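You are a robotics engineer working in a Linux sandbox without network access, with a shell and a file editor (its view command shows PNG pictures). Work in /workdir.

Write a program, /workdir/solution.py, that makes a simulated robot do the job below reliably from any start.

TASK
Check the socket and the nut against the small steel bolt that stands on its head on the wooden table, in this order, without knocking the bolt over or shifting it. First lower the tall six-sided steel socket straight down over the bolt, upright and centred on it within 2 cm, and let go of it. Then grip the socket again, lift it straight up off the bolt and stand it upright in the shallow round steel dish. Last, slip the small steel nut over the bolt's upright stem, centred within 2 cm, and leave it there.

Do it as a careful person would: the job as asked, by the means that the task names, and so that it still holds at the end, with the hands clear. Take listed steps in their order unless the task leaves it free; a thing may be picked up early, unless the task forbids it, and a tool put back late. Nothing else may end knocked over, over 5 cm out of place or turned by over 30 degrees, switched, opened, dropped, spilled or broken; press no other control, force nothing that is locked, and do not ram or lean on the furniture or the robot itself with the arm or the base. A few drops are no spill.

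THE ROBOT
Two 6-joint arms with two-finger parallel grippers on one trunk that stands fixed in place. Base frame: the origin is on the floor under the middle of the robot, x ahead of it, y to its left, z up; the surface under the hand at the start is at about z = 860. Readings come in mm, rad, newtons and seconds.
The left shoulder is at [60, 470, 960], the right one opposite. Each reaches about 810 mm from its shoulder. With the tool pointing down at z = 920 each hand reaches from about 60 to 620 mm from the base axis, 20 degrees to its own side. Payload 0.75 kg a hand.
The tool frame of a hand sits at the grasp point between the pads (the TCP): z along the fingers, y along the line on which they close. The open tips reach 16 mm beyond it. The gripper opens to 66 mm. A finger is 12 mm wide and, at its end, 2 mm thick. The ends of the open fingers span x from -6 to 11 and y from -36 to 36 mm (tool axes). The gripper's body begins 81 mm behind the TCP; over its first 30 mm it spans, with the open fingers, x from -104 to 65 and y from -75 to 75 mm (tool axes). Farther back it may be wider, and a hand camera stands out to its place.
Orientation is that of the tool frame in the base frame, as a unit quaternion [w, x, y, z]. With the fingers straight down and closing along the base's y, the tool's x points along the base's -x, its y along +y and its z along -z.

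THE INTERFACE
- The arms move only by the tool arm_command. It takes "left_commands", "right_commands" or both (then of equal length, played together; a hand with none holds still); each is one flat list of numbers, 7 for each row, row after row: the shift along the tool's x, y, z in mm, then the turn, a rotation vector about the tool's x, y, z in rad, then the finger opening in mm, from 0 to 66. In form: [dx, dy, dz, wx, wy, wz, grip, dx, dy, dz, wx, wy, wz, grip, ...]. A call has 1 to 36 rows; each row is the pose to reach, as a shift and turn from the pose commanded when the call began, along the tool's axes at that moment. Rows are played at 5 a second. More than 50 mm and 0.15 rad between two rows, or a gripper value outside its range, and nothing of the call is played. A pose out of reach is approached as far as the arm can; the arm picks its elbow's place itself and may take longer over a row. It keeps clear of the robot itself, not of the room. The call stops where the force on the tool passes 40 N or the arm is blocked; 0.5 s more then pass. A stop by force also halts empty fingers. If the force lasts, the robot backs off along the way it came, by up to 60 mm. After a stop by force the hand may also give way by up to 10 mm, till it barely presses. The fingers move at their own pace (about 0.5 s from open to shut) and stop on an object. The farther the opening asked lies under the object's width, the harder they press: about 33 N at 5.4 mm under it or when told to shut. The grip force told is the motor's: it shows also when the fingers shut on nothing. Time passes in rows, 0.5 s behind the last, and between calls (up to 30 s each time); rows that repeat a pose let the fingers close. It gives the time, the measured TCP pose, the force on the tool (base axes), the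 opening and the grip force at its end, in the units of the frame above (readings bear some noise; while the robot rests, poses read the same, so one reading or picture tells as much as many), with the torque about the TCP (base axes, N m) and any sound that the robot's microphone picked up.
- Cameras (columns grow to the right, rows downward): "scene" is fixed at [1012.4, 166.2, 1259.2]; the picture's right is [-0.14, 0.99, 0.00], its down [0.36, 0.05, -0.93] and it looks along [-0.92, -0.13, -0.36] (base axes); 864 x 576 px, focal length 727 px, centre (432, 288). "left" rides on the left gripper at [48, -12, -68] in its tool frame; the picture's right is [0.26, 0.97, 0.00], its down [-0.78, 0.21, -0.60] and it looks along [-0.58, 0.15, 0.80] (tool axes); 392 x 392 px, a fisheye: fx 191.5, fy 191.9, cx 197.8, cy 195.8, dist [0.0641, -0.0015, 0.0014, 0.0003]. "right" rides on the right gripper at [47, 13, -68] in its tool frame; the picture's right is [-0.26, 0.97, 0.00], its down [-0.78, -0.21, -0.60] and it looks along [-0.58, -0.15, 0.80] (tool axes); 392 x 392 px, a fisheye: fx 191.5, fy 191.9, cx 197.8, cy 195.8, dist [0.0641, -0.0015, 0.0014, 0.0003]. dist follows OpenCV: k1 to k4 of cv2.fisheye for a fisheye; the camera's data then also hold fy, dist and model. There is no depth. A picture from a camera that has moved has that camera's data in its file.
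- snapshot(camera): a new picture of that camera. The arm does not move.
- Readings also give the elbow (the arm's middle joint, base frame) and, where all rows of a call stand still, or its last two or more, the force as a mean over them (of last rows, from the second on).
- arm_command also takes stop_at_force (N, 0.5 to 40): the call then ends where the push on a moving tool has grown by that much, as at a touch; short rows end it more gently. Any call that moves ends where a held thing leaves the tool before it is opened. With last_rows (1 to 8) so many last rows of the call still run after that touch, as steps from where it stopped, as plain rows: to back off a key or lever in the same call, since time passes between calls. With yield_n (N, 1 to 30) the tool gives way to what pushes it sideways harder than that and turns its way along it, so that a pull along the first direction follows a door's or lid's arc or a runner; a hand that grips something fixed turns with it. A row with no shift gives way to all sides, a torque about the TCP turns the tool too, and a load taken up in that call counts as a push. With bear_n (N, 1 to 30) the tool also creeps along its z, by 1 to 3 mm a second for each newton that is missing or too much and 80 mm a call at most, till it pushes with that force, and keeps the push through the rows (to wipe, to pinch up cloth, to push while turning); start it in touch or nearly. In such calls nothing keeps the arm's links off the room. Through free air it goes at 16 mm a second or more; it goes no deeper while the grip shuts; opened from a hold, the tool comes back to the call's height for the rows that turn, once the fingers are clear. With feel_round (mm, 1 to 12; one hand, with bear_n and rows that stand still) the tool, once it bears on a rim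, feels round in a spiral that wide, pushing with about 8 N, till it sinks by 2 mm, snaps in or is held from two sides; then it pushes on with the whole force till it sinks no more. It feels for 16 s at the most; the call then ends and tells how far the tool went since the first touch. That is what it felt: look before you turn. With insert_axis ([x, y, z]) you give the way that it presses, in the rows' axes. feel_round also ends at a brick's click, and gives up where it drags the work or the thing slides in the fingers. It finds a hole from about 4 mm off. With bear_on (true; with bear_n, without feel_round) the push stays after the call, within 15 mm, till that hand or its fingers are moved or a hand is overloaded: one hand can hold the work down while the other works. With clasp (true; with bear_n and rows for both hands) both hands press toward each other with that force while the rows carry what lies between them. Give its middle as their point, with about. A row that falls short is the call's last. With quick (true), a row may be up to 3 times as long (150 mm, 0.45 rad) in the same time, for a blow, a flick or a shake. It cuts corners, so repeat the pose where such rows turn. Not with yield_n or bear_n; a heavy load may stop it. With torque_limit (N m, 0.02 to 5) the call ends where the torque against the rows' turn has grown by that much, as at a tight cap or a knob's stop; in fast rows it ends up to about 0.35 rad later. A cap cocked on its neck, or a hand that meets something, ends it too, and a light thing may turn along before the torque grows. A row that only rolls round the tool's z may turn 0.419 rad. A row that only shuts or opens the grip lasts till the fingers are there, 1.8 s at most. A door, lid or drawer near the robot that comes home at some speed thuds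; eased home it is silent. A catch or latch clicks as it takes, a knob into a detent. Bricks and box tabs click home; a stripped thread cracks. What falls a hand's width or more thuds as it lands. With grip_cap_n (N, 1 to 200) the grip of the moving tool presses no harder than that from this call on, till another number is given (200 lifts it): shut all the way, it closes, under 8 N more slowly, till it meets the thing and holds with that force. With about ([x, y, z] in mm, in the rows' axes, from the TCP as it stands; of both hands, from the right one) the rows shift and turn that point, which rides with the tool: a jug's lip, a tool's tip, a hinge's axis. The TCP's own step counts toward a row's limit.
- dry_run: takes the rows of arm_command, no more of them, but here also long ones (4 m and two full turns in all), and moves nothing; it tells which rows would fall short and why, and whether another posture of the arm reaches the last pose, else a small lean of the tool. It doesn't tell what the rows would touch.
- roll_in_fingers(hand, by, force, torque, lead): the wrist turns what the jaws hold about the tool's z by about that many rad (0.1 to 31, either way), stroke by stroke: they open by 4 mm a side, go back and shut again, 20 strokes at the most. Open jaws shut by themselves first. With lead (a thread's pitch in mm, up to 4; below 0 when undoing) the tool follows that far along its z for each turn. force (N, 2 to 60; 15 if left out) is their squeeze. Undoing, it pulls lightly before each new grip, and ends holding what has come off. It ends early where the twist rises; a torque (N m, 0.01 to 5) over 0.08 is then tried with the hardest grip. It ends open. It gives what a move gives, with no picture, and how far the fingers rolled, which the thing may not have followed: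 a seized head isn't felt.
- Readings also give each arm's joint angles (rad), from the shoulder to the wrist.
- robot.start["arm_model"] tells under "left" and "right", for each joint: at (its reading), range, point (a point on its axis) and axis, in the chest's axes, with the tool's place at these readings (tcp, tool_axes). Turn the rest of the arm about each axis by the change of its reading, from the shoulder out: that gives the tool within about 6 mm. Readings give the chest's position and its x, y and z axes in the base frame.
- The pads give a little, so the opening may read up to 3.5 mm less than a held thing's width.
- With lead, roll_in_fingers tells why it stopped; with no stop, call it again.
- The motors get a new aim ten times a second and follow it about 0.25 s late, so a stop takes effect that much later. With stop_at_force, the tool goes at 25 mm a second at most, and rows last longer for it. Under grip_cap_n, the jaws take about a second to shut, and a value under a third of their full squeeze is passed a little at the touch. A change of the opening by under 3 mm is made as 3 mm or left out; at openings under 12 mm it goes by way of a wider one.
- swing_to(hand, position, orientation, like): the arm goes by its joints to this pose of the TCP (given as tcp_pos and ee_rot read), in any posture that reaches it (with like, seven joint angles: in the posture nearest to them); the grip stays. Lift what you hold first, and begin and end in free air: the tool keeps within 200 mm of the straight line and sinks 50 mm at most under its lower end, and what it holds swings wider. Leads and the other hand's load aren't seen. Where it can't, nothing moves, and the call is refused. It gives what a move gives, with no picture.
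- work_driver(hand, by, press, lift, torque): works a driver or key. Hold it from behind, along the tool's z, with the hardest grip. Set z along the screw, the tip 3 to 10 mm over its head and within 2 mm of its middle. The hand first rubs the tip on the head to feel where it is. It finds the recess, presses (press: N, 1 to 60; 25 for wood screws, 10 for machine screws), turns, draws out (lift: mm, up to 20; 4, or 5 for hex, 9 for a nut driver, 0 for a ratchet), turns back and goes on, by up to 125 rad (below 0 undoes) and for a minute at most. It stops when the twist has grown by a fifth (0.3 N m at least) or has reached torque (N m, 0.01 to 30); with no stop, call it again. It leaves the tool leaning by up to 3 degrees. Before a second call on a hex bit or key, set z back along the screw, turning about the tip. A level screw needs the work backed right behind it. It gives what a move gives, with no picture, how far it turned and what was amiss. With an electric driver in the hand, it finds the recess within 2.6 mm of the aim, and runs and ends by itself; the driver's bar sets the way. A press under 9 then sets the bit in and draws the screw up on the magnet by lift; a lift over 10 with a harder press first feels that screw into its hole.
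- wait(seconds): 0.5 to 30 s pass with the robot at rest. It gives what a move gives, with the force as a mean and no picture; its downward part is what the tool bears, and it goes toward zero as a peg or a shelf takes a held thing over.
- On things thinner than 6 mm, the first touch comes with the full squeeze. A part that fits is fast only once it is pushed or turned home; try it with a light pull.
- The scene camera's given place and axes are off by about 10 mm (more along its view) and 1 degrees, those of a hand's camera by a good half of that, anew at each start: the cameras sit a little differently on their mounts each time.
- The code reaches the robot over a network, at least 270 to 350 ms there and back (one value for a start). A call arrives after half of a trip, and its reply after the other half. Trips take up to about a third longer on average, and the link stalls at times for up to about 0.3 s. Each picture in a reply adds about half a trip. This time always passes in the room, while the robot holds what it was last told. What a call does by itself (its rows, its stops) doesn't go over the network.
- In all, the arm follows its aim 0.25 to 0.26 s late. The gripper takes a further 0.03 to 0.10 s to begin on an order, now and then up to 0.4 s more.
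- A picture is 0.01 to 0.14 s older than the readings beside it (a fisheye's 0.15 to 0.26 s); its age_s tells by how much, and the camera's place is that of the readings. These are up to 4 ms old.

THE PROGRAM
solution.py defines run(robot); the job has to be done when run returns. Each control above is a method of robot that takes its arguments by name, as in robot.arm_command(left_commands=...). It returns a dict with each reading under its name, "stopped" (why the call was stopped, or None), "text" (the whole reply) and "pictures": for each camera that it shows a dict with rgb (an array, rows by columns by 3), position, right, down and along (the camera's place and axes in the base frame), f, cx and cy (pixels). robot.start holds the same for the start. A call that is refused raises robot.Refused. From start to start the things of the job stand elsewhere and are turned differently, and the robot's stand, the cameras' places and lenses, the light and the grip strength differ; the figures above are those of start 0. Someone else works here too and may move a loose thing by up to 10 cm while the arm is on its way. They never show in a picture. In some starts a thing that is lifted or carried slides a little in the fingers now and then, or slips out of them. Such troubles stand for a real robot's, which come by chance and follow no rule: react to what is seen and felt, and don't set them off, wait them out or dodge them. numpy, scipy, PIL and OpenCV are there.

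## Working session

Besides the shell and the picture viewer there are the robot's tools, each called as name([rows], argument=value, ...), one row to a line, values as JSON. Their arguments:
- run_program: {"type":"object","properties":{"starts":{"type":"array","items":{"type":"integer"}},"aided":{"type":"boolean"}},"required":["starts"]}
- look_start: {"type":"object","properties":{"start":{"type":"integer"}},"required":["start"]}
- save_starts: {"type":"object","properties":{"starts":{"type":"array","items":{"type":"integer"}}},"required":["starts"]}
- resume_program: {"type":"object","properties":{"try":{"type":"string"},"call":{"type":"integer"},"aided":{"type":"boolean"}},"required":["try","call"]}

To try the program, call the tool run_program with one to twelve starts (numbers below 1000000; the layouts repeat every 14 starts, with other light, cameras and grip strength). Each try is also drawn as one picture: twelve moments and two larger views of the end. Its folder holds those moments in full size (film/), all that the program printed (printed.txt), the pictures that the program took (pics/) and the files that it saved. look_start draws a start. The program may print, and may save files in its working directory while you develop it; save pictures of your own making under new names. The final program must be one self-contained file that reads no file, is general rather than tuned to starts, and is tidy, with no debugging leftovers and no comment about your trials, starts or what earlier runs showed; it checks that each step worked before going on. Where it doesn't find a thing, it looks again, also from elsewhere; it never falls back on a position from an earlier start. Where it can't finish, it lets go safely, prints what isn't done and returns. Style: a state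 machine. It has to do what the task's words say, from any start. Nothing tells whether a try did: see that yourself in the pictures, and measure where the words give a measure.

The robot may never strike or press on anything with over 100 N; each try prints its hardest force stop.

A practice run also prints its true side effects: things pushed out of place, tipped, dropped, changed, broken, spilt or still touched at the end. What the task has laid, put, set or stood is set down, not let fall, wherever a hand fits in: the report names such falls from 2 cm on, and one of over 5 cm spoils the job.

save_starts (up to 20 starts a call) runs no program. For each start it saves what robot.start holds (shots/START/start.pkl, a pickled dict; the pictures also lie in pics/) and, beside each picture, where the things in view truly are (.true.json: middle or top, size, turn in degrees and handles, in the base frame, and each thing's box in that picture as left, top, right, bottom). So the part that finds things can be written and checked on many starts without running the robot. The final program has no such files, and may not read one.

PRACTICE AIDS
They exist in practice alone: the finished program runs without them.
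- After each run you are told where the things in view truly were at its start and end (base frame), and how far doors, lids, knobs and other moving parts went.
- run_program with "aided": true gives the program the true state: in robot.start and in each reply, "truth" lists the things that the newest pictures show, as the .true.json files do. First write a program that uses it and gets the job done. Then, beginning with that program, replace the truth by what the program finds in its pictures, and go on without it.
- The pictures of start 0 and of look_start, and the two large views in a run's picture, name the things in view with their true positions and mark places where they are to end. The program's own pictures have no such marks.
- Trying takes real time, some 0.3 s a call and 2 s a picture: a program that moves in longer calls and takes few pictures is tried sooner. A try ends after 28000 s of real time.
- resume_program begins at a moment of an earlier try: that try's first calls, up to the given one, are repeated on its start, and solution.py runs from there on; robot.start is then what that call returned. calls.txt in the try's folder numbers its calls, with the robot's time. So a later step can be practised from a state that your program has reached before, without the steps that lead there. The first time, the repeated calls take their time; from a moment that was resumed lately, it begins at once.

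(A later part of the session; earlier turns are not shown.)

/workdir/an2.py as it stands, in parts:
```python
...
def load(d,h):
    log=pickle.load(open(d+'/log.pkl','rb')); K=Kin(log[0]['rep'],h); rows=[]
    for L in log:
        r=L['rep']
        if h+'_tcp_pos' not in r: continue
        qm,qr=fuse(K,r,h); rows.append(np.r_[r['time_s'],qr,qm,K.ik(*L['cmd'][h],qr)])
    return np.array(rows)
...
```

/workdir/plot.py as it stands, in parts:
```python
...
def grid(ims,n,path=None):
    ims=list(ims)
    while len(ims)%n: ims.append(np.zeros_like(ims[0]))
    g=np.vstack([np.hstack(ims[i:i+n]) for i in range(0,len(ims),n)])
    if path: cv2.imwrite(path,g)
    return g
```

```bash
cd /workdir && ls runs/ runs/008_start0 runs/008_start0/pics | head -80 && cat exp8.py && cat plot.py && cat t_mask.py
```

```text
runs/:
002_start0
003_start0
004_start0
005_start0
006_start0
006_start2
006_start7
007_start0
008_start0
009_start0

runs/008_start0:
calls.txt
film
film.png
log.pkl
pics
printed.txt
solution.py

runs/008_start0/pics:
000_left.json
000_left.png
000_right.json
000_right.png
000_scene.json
000_scene.png
003_right.json
003_right.png
006_right.json
006_right.png
017_right.json
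017_right.png
018_scene.json
018_scene.png
021_right.json
021_right.png
024_right.json
024_right.png
026_right.json
026_right.png
044_right.json
044_right.png
045_scene.json
045_scene.png
051_right.json
051_right.png
052_scene.json
052_scene.png
068_right.json
068_right.png
069_scene.json
069_scene.png
070_right.json
070_right.png
071_scene.json
071_scene.png
def run(robot):
    x=X(robot)
    def w(t,tag=None):
        rep=robot.wait(seconds=t); x.rec('wait',{},rep,tag)
    known={}
    def T(n):
        for t in x.last['truth']: known[t['name']]=t
        return known[n]
    def C(n): return np.array(T(n)['centre'])
    def show(tag,h,n): print(tag,x.last[h+'_tcp_pos'],'F',x.last[h+'_force'],'obj',T(n)['centre'],T(n)['tilt'],T(n)['yaw'],'bolt',T('bolt')['centre'],T('bolt')['tilt'],T('bolt')['yaw'],x.last['stopped'])
    def level(h,n):
        p,R=x.cmd[h]; A=[];t=[]
        for a in ((0.15,0),(-0.15,0),(0,0.15),(0,-0.15)):
            x.move(h,p,Rot.from_rotvec([a[0],a[1],0]).as_matrix()@R,hold=2); A.append(Rot.from_matrix(x.meas(h)[1]@R.T).as_rotvec()[:2]); t.append(np.radians(T(n)['tilt']))
        from scipy.optimize import least_squares
        a=least_squares(lambda a:np.linalg.norm(np.array(A)-a,axis=1)-t,[0,0]).x
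        print('level',np.degrees(a)); return Rot.from_rotvec([a[0],a[1],0]).as_matrix()@R
    def servo(h,goal,n=6,gain=0.7):
        for k in range(n):
            e=goal-x.meas(h)[0]
            if abs(e[:2]).max()<0.35 and abs(e[2])<1.5: break
            x.move(h,x.cmd[h][0]+e*gain,hold=1)
    try:
        S='nut'; s=C(S); b=C('bolt')
        x.move('left',[200,330,1130],tool_R(-0.8,0.2))
        h='right'; az=azim(h,b); yaw=np.radians(T(S)['yaw']); az=yaw+np.round((az-yaw)/(np.pi/3))*np.pi/3
        R=tool_R(az,np.radians(10)); g=np.array([s[0],s[1],866.])-R[:,2]*11
        x.move(h,g+[0,0,80],R); x.snap(h); x.move(h,g+[0,0,20],R,step=15); x.snap(h)
        for k in range(12):
            z=x.meas(h)[0][2]; x.move(h,x.cmd[h][0]-[0,0,4],hold=1); show('lower',h,S)
            if z-x.meas(h)[0][2]<1: break
        x.snap(h); x.snap('scene')
        x.move(h,x.cmd[h][0]+[0,0,14],hold=1)
        x.move(h,g=0,hold=3); show('grip',h,S); print(x.last[h+'_finger_gap']); x.snap(h)
        x.move(h,g+[0,0,70]); x.snap(h); x.move(h,[b[0],b[1],950]); x.snap(h)
        R=level(h,S); x.move(h,R=R,hold=3); show('level',h,S)
        offs=[]
        for k in range(8):
            x.move(h,x.cmd[h][0]+0.6*(np.array([b[0],b[1],904])-C(S)),hold=2); show('above',h,S)
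            if k>2: offs.append(C(S)-x.meas(h)[0])
        off=np.mean(offs,0); x.snap(h); x.snap('scene')
        for z in range(901,880,-3):
            servo(h,np.array([b[0],b[1],z])-off,4,0.6); show('down %d'%z,h,S)
            if z in (898,889): x.snap(h); x.snap('scene')
            if C(S)[2]>z+5: break
        x.snap(h); x.snap('scene')
        for k in range(14):
            x.move(h,x.cmd[h][0]+[-0.45,0.28,0],hold=1); show('side',h,S)
    finally: x.save()
import numpy as np, cv2
COL=[(200,0,0),(0,130,0),(0,0,220),(160,0,160),(0,150,150),(150,150,0),(0,0,0),(120,120,120)]
def panel(series,w=750,h=300,title='',dots=True,lines=True):
    im=np.full((h,w,3),255,np.uint8)
    xs=np.concatenate([np.ravel(s[0]) for s in series]); ys=np.concatenate([np.ravel(s[1]) for s in series])
    x0,x1,y0,y1=np.nanmin(xs),np.nanmax(xs),np.nanmin(ys),np.nanmax(ys)
    if y1-y0<1e-9:y1=y0+1
    X=lambda x:(50+(np.asarray(x)-x0)/(x1-x0)*(w-60)); Y=lambda y:(h-22-(np.asarray(y)-y0)/(y1-y0)*(h-42))
    def ticks(a,b):
        st=10**np.floor(np.log10((b-a)/4)); st*= 1 if (b-a)/st<10 else 2 if (b-a)/st<20 else 5
        return np.arange(np.ceil(a/st)*st,b,st)
    for t in ticks(x0,x1):
        cv2.line(im,(int(X(t)),15),(int(X(t)),h-20),(228,228,228)); cv2.putText(im,f'{t:.4g}',(int(X(t))-10,h-6),0,.35,(0,0,0))
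    for t in ticks(y0,y1):
        cv2.line(im,(50,int(Y(t))),(w,int(Y(t))),(228,228,228)); cv2.putText(im,f'{round(t,9):.4g}',(2,int(Y(t))+3),0,.35,(0,0,0))
    for k,s in enumerate(series):
        ok=np.isfinite(s[1])
        P=np.column_stack([X(s[0]),Y(s[1])])[ok].round().astype(np.int32)
        if lines: cv2.polylines(im,[P],False,COL[k%8],1,cv2.LINE_AA)
        if dots:
            for p in P: cv2.circle(im,tuple(map(int,p)),2 if not lines else 1,COL[k%8],-1)
    cv2.putText(im,title,(55,12),0,.45,(0,0,0)); return im
def grid(ims,n,path=None):
    ims=list(ims)
    while len(ims)%n: ims.append(np.zeros_like(ims[0]))
    g=np.vstack([np.hstack(ims[i:i+n]) for i in range(0,len(ims),n)])
    if path: cv2.imwrite(path,g)
    return g
from vis0 import *; from plot import grid
def wood_mask(v):
    im=cv2.GaussianBlur(v.rgb.astype(np.float32),(0,0),1.0)+2
    L=np.log(im); lum=L.mean(2); a=L[...,0]-L[...,2]; b=L[...,1]-(L[...,0]+L[...,2])/2
    uv=np.dstack(np.meshgrid(np.arange(392),np.arange(392))).astype(float)
    d=v.ray_cam(uv)@v.R.T; t=(TZ-v.c[2])/np.minimum(d[...,2],-1e-3); P=v.c+d*t[...,None]
    on=(d[...,2]<-0.3)&(P[...,0]>270)&(P[...,0]<650)&(abs(P[...,1])<350)&(uv[...,1]<130)&(lum>np.log(30))
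    l0,a0,b0=[np.median(x[on]) for x in (lum,a,b)]
    m=(abs(a-a0)<0.2)&(abs(b-b0)<0.07)&(lum>l0-0.75)&(lum<l0+0.6)&(d[...,2]<-0.2)
    m=cv2.morphologyEx(m.astype(np.uint8),cv2.MORPH_CLOSE,np.ones((5,5),np.uint8))
    m=cv2.erode(m,np.ones((7,7),np.uint8))
    return m>0,(l0,a0,b0)
if __name__=='__main__':
    ims=[]
    for d,idx in (('runs/006_start0',(5,9,24)),('runs/006_start2',(5,14,20)),('runs/006_start7',(6,9,25)),('runs/008_start0',(7,9,12))):
        V,log=load_views(d)
        for i in idx:
            v=V[i]
            if v.hand=='scene': v=V[i+1]
            m,c=wood_mask(v); im=v.rgb[...,::-1].copy(); print(np.round(c,2),end='')
            cs,_=cv2.findContours(m.astype(np.uint8),cv2.RETR_LIST,cv2.CHAIN_APPROX_NONE); cv2.drawContours(im,cs,-1,(0,255,0)); ims.append(im)
    grid(ims,4,'pics/a.png')
```

View /workdir/start0/pics/000_scene.png

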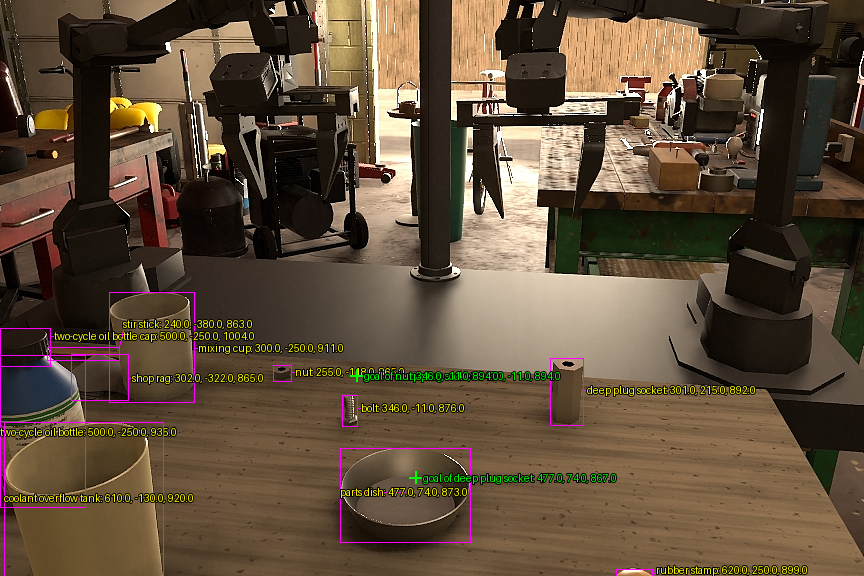

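```bash
cd /workdir && python3 -c "
import cv2, numpy as np
from plot import grid
ims=[cv2.resize(cv2.imread('runs/008_start0/pics/%03d_right.png'%i),None,fx=1.3,fy=1.3,interpolation=cv2.INTER_CUBIC) for i in (3,6,21,26,44,51)]
grid(ims,3,'pics/a.png')"; tail -60 runs/008_start0/printed.txt | cut -c1-200
```

```text
lower [254.7, -117.0, 899.9] F [1.7, 2.6, 7.1] obj [255.0, -118.0, 865.0] 0 -74.0 bolt [346.0, -11.0, 876.0] 0 -15.0 None
lower [254.5, -117.0, 895.9] F [0.6, 3.1, 7.0] obj [255.0, -118.0, 865.0] 0 -74.0 bolt [346.0, -11.0, 876.0] 0 -15.0 None
lower [255.0, -116.6, 891.7] F [2.5, 2.7, 6.6] obj [255.0, -118.0, 865.0] 0 -74.0 bolt [346.0, -11.0, 876.0] 0 -15.0 None
lower [255.1, -116.2, 888.4] F [3.2, 3.2, 5.8] obj [255.0, -118.0, 865.0] 0 -74.0 bolt [346.0, -11.0, 876.0] 0 -15.0 None
lower [255.1, -116.7, 883.9] F [2.2, 1.5, 6.3] obj [255.0, -118.0, 865.0] 0 -74.0 bolt [346.0, -11.0, 876.0] 0 -15.0 None
lower [255.3, -116.2, 880.1] F [1.8, 2.8, 7.5] obj [255.0, -118.0, 865.0] 0 -74.0 bolt [346.0, -11.0, 876.0] 0 -15.0 None
lower [254.5, -116.1, 876.2] F [3.8, 3.2, 7.0] obj [255.0, -118.0, 865.0] 0 -74.0 bolt [346.0, -11.0, 876.0] 0 -15.0 None
lower [254.7, -116.1, 875.8] F [1.7, 5.2, 18.0] obj [255.0, -118.0, 865.0] 0 -74.0 bolt [346.0, -11.0, 876.0] 0 -15.0 None
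grip [252.3, -120.4, 875.8] F [0.4, 1.7, -0.2] obj [251.0, -112.0, 865.0] 1 -74.0 bolt [346.0, -11.0, 876.0] 0 -15.0 None
17.8
level [-1.49002193 -0.66365997]
level [344.1, -11.7, 952.7] F [-12.8, -20.9, -7.2] obj [344.0, -5.0, 943.0] 0 -73.0 bolt [346.0, -11.0, 876.0] 0 -15.0 None
above [347.7, -14.1, 935.8] F [3.1, 5.5, 7.4] obj [347.0, -7.0, 926.0] 0 -74.0 bolt [346.0, -11.0, 876.0] 0 -15.0 None
above [347.5, -16.4, 922.1] F [2.7, 5.5, 6.7] obj [347.0, -9.0, 912.0] 0 -74.0 bolt [346.0, -11.0, 876.0] 0 -15.0 None
above [346.5, -18.1, 916.6] F [3.1, 5.9, 5.9] obj [346.0, -11.0, 906.0] 0 -74.0 bolt [346.0, -11.0, 876.0] 0 -15.0 None
above [346.8, -17.9, 915.3] F [2.8, 4.4, 6.1] obj [346.0, -10.0, 905.0] 0 -74.0 bolt [346.0, -11.0, 876.0] 0 -15.0 None
above [346.6, -18.0, 914.5] F [0.9, 2.0, 5.9] obj [346.0, -11.0, 904.0] 0 -74.0 bolt [346.0, -11.0, 876.0] 0 -15.0 None
above [346.6, -18.1, 914.0] F [0.3, 1.5, 4.5] obj [346.0, -11.0, 904.0] 0 -74.0 bolt [346.0, -11.0, 876.0] 0 -15.0 None
above [346.6, -18.2, 913.5] F [1.9, 3.4, 4.7] obj [346.0, -11.0, 903.0] 0 -74.0 bolt [346.0, -11.0, 876.0] 0 -15.0 None
above [346.5, -18.5, 913.0] F [0.8, 2.4, 4.5] obj [346.0, -11.0, 903.0] 0 -74.0 bolt [346.0, -11.0, 876.0] 0 -15.0 None
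down 901 [346.3, -18.6, 911.8] F [-3.0, -5.0, 2.7] obj [346.0, -11.0, 901.0] 0 -74.0 bolt [346.0, -11.0, 876.0] 0 -15.0 None
down 898 [346.5, -18.2, 909.4] F [-2.2, -5.8, 3.0] obj [346.0, -11.0, 899.0] 0 -74.0 bolt [346.0, -11.0, 876.0] 0 -15.0 None
down 895 [347.5, -16.8, 906.3] F [11.0, 19.4, 12.1] obj [347.0, -9.0, 896.0] 1 -74.0 bolt [346.0, -11.0, 876.0] 0 -15.0 None
down 892 [347.3, -17.4, 906.2] F [9.8, 15.4, 15.8] obj [347.0, -10.0, 896.0] 1 -74.0 bolt [346.0, -11.0, 876.0] 0 -16.0 None
down 889 [347.8, -17.2, 903.2] F [7.7, 10.7, 22.5] obj [347.0, -9.0, 896.0] 0 -75.0 bolt [346.0, -11.0, 876.0] 0 -16.0 None
side [347.6, -17.1, 902.6] F [7.1, 10.0, 21.2] obj [347.0, -9.0, 896.0] 1 -75.0 bolt [346.0, -11.0, 876.0] 0 -16.0 None
side [347.6, -17.1, 902.4] F [7.1, 10.5, 23.5] obj [347.0, -9.0, 896.0] 0 -75.0 bolt [346.0, -11.0, 876.0] 0 -16.0 None
side [347.5, -17.2, 902.2] F [9.0, 12.7, 21.6] obj [347.0, -9.0, 896.0] 0 -75.0 bolt [346.0, -11.0, 876.0] 0 -16.0 None
side [347.7, -17.3, 902.0] F [9.0, 12.8, 22.3] obj [347.0, -9.0, 896.0] 0 -75.0 bolt [346.0, -11.0, 876.0] 0 -16.0 None
side [347.6, -17.4, 901.8] F [9.0, 11.0, 21.4] obj [347.0, -9.0, 896.0] 0 -75.0 bolt [346.0, -11.0, 876.0] 0 -16.0 None
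side [347.5, -17.5, 901.6] F [9.5, 13.2, 22.7] obj [347.0, -9.0, 896.0] 0 -76.0 bolt [346.0, -11.0, 876.0] 0 -16.0 None
side [347.3, -17.4, 901.3] F [5.5, 5.7, 19.5] obj [347.0, -10.0, 896.0] 0 -76.0 bolt [346.0, -11.0, 876.0] 0 -16.0 None
side [347.2, -17.5, 901.1] F [6.6, 3.8, 18.8] obj [347.0, -10.0, 896.0] 0 -76.0 bolt [346.0, -11.0, 876.0] 0 -16.0 None
side [347.1, -17.5, 901.0] F [3.8, 3.7, 17.9] obj [347.0, -10.0, 896.0] 0 -76.0 bolt [346.0, -11.0, 876.0] 0 -16.0 None
side [346.9, -17.5, 900.9] F [5.5, 4.3, 19.6] obj [347.0, -10.0, 896.0] 0 -76.0 bolt [346.0, -11.0, 876.0] 0 -16.0 None
side [346.8, -17.6, 900.8] F [4.9, 1.5, 17.4] obj [346.0, -10.0, 896.0] 0 -76.0 bolt [346.0, -11.0, 876.0] 0 -16.0 None
side [346.7, -17.6, 900.8] F [5.1, 1.8, 18.0] obj [346.0, -10.0, 896.0] 0 -76.0 bolt [346.0, -11.0, 876.0] 0 -16.0 None
side [346.6, -17.6, 900.7] F [1.7, -4.1, 15.1] obj [346.0, -10.0, 896.0] 0 -76.0 bolt [345.0, -11.0, 876.0] 0 -16.0 None
side [346.4, -17.5, 900.6] F [1.4, -2.6, 16.0] obj [346.0, -10.0, 896.0] 0 -76.0 bolt [345.0, -11.0, 876.0] 0 -16.0 None
```

View /workdir/pics/a.png

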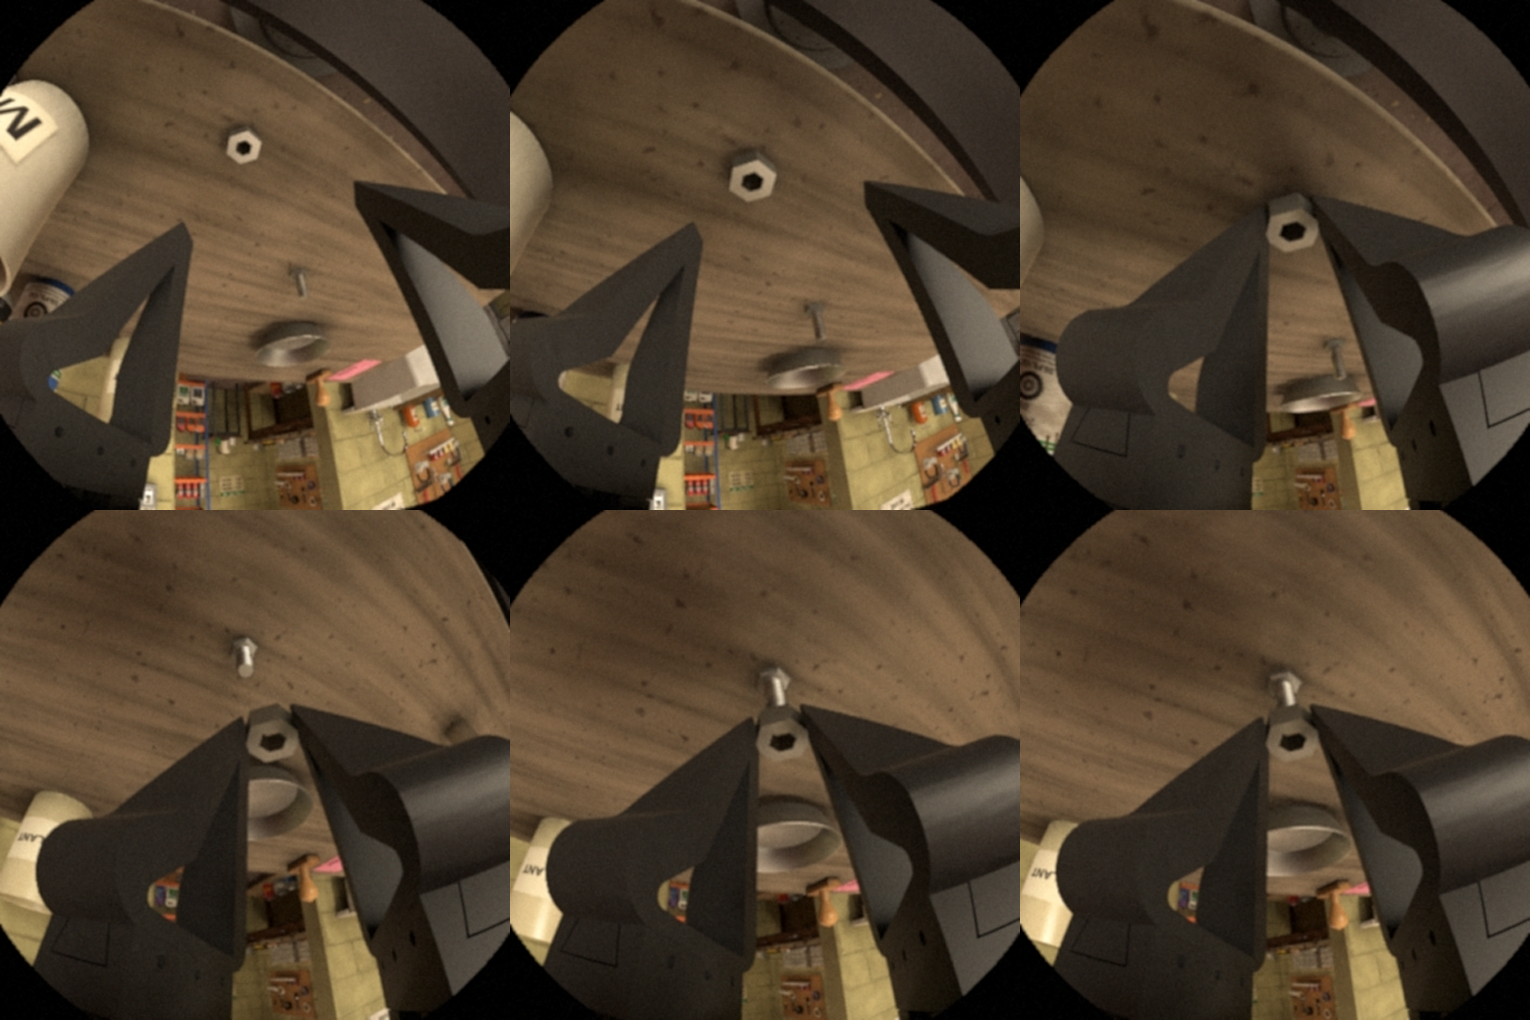

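```bash
cd /workdir && cat summ.py && python3 - <<'E'
import json,glob,numpy as np,cv2
from plot import grid
SH={'L':np.array([60,470.]),'R':np.array([60,-470.])}
ims=[]
for n in range(20):
    T={}
    for f in glob.glob(f'shots/{n}/pics/*.true.json'):
        d=json.load(open(f)); d=d if isinstance(d,list) else d.get('things',d)
        for t in d: T[t['name']]=t
    s=''
    for k in ('deep plug socket','bolt','parts dish','nut'):
        if k in T:
            c=np.array(T[k]['centre'][:2]); s+=' %s(%4d,%4d) L%3d R%3d |'%(k[-4:],*c,np.linalg.norm(c-SH['L']),np.linalg.norm(c-SH['R']))
    if n<14: print(n,s)
    ims.append(cv2.imread(glob.glob(f'shots/{n}/pics/*left.png')[0])[:260,30:350])
grid(ims,5,'pics/a.png')
E
```

```text
import json,pickle,sys,glob
import numpy as np
for s in map(int,sys.argv[1:]):
    st=pickle.load(open(f'shots/{s}/start.pkl','rb'))
    th={}
    for c in ['scene','left','right']:
        for t in json.load(open(f'shots/{s}/pics/000_{c}.true.json'))['things']:
            th.setdefault(t['name'],t)
    print('== start',s,'L',st['left_tcp_pos'],'R',st['right_tcp_pos'],'cam',st['pictures']['scene']['position'],st['pictures']['scene']['along'],st['pictures']['scene']['f'], st['chest position'])
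    for n,t in th.items():
        main = n in('deep plug socket','bolt','parts dish','nut')
        if main: print('   *',n,t['centre'],t.get('size'),t.get('yaw'),t.get('box'))
    print('     ',[(n,t['centre']) for n,t in th.items() if n not in('deep plug socket','bolt','parts dish','nut')])
0  cket( 301, 215) L350 R726 | bolt( 346, -11) L559 R540 | dish( 477,  74) L575 R685 | nut( 255,-118) L619 R402 |
1  cket( 290, 157) L388 R667 | bolt( 343,  87) L476 R624 | dish( 474,  79) L569 R687 | nut( 300,  -4) L531 R524 |
2  cket( 240,  59) L448 R558 | bolt( 358,  15) L543 R569 | dish( 454, -20) L628 R598 | nut( 341,-211) L736 R382 |
3  cket( 292,  88) L446 R604 | bolt( 409,  -2) L587 R583 | dish( 603,  54) L684 R754 | nut( 292,-113) L627 R425 |
4  cket( 356, 108) L467 R649 | bolt( 419, -63) L642 R542 | dish( 561,  67) L642 R734 | nut( 358,-134) L673 R449 |
5  cket( 339, 191) L394 R717 | bolt( 437,  11) L593 R611 | dish( 541, 128) L590 R767 | nut( 402,-104) L668 R500 |
6  cket( 450, 173) L490 R752 | bolt( 555,   6) L678 R686 | dish( 644, 153) L664 R853 | nut( 432, -64) L650 R550 |
7  cket( 292, 103) L434 R618 | bolt( 425, -17) L608 R581 | dish( 574,  65) L654 R741 | nut( 321, -88) L616 R462 |
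8  cket( 307,  48) L488 R573 | bolt( 480, -60) L676 R586 | dish( 437, 123) L512 R702 | nut( 311, -93) L616 R452 |
9  cket( 310, 218) L354 R732 | bolt( 384, 198) L423 R742 | dish( 549,  84) L622 R738 | nut( 310,  68) L473 R593 |
10  cket( 245, 217) L313 R711 | bolt( 315,  -3) L537 R532 | dish( 496, 173) L527 R776 | nut( 263, -50) L558 R466 |
11  cket( 310, 168) L392 R685 | bolt( 376,  53) L523 R611 | dish( 576, 159) L602 R813 | nut( 226, -54) L549 R447 |
12  cket( 344, 106) L461 R642 | bolt( 389,-114) L670 R484 | dish( 390, 252) L395 R793 | nut( 256,-174) L673 R355 |
13  cket( 278,  -3) L520 R515 | bolt( 408, -41) L618 R552 | dish( 440, 180) L478 R752 | nut( 365,-116) L660 R467 |
```

View /workdir/pics/a.png

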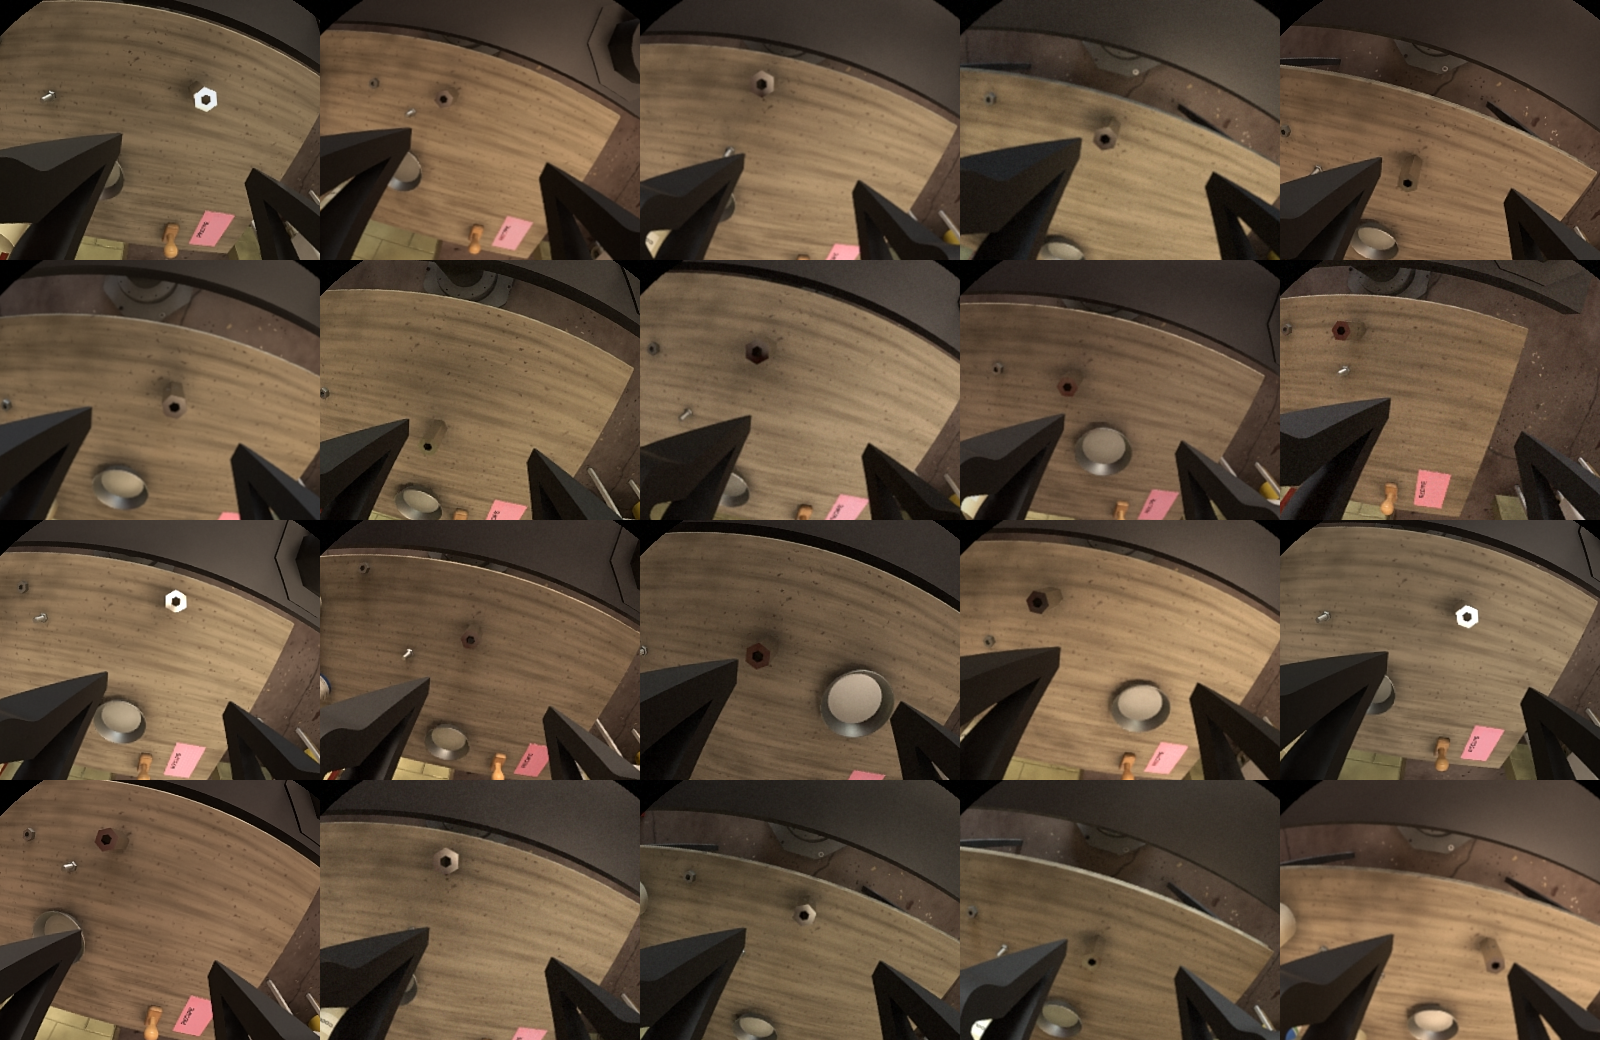

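```bash
cd /workdir
cat runs/006_start0/pics/$(ls runs/006_start0/pics | grep left.json | sed -n 3p); echo; cat an2.py | head -30; python3 - <<'E'
import pickle
log=pickle.load(open('/workdir/runs/006_start0/log.pkl','rb'))
for L in log[:8]:
    r=L['rep']; print(L['name'],L['tag'],r.get('left_tcp_pos'),r.get('left_ee_rot'),{c:(p['position'],p['along'],p.get('age_s')) for c,p in r['pictures'].items()})
print(log[0]['rep']['arm_model']['left'])
E
cat exp6.py
```

```text
{"position": [233.1, 241.8, 1050.9], "right": [0.2627, 0.9631, -0.058], "down": [0.633, -0.1267, 0.7637], "along": [0.7282, -0.2373, -0.643], "f": 191.5, "cx": 197.8, "cy": 195.8, "fy": 191.9, "dist": [0.0641, -0.0015, 0.0014, 0.0003], "model": "fisheye", "age_s": 0.237}
import pickle,sys
from kin import *; from plot import *
def fuse(K,r,h):
    qr=np.array(r[h+'_joint angles'])[J]; p=np.array(r[h+'_tcp_pos']); R=q2R(r[h+'_ee_rot'])
    pf,Rf,Jc=K.fk(qr,True); e=np.r_[p-pf,Rot.from_matrix(R@Rf.T).as_rotvec()]
    W=np.r_[[1/0.1]*3,[1/0.0008]*3]
    return qr+np.linalg.lstsq(np.vstack([Jc*W[:,None],np.eye(6)/0.0006]),np.r_[e*W,np.zeros(6)],rcond=None)[0],qr
def load(d,h):
    log=pickle.load(open(d+'/log.pkl','rb')); K=Kin(log[0]['rep'],h); rows=[]
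    for L in log:
        r=L['rep']
        if h+'_tcp_pos' not in r: continue
        qm,qr=fuse(K,r,h); rows.append(np.r_[r['time_s'],qr,qm,K.ik(*L['cmd'][h],qr)])
    return np.array(rows)
if __name__=='__main__':
    A=load(sys.argv[1],sys.argv[2]); t0,t1=map(float,sys.argv[3:5]); A=A[(A[:,0]>t0)&(A[:,0]<t1)]
    if len(sys.argv)>5: grid([panel([(A[:,0],(A[:,7+j]-A[:,13+j])*1000),(A[:,0],(A[:,13+j]-A[0,13+j])*100)],title=f'j{j} meas-cmd(blue) cmd/10(green) mrad') for j in range(6)],2,'pics/a.png')
    else: grid([panel([(A[:,0],(A[:,k+j]-A[0,13+j])*1000) for k in (1,7,13)],title=f'j{j} read(blue) fused(green) cmd(red) mrad') for j in range(6)],2,'pics/a.png')
start None [305.6, 179.9, 1098.7] [-0.004, 0.0, 1.0, 0.005] {'scene': (array([1012.4,  166.2, 1259.2]), array([-0.9229, -0.133 , -0.3614]), 0.077), 'right': (array([ 230. ,  -74. , 1163.9]), array([ 0.5727, -0.1614, -0.8037]), 0.245), 'left': (array([ 258.6,  167.9, 1167.2]), array([ 0.5704,  0.1593, -0.8058]), 0.234)}
arm None [305.6, 179.9, 1098.7] [-0.004, 0.0, 1.0, 0.004] {}
arm None [298.5, 216.3, 1056.7] [0.041, 0.394, 0.918, -0.017] {}
wait None [298.2, 216.8, 1056.3] [0.041, 0.394, 0.918, -0.017] {}
snap s None None {'left': (array([ 252. ,  248. , 1120.1]), array([ 0.5563, -0.3629, -0.7475]), 0.223)}
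wait None [298.1, 217.0, 1056.2] [0.041, 0.394, 0.918, -0.017] {}
arm None [294.4, 220.9, 996.9] [0.114, 0.254, 0.96, -0.029] {}
wait None [293.7, 220.9, 995.8] [0.115, 0.254, 0.96, -0.029] {}
{'at': [0.86778, 0.08936, 0.0, 1.33151, 0.0007, 1.73381, 0.86638], 'range': [[-3.05433, 3.05433], [-1.81514, 1.22173], [0.0, 0.0], [0.03491, 3.10669], [-3.05433, 3.05433], [-1.8326, 2.19911], [-3.05433, 3.05433]], 'point': [[60.0, 470.0, -48.0], [60.0, 470.0, 0.0], [60.0, 470.0, 0.0], [115.7, 404.3, 293.5], [243.5, 253.5, 323.4], [307.4, 178.0, 338.3], [306.5, 179.0, 233.6]], 'axis': [[0.0, 0.0, -1.0], [0.7629, 0.6465, 0.0], [0.0, 0.0, 0.0], [0.7629, 0.6465, 0.0], [-0.6393, 0.7543, -0.1494], [0.763, 0.6464, -0.0006], [0.0089, -0.0096, 0.9999]], 'slides': [False, False, False, False, False, False, False], 'tcp': [305.7, 179.9, 138.6], 'tool_axes': [[-1.0, 0.0007, 0.0082], [0.0008, 1.0, 0.0096], [-0.0081, 0.0096, -0.9999]]}
def run(robot):
    x=X(robot); rng=np.random.default_rng(1)
    def w(t,tag=None):
        rep=robot.wait(seconds=t); x.rec('wait',{},rep,tag)
    try:
        T={t['name']:t for t in robot.start['truth']}
        P={k:np.array(T[n]['centre']) for k,n in dict(n='nut',s='deep plug socket',b='bolt',d='parts dish').items()}
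        x.move('right',[200,-330,1130],tool_R(0.8,0.2))
        for h,keys in (('left','sbdn'),('right','nb')):
            for k in keys:
                for z,dt,da in ((1060,0,0),(1000,0.15,0.3),(965,0.1,-0.3),(965,0,0.0)):
                    if h=='right' and z<1000: z=985
                    p=P[k].copy(); p[2]=z
                    r=np.linalg.norm((p-SH[h])[:2]); tilt=np.clip((r-500)/250,0.1,0.75)+dt
                    R=tool_R(azim(h,p)+da,tilt); p[:2]-=R[:2,2]*40
                    x.move(h,p,R); w(2); x.snap(h,k); w(0.5)
                x.move(h,x.cmd[h][0]+[0,0,80])
            if h=='left': x.move('left',[200,330,1130],tool_R(-0.8,0.2))
    finally: x.save()
```

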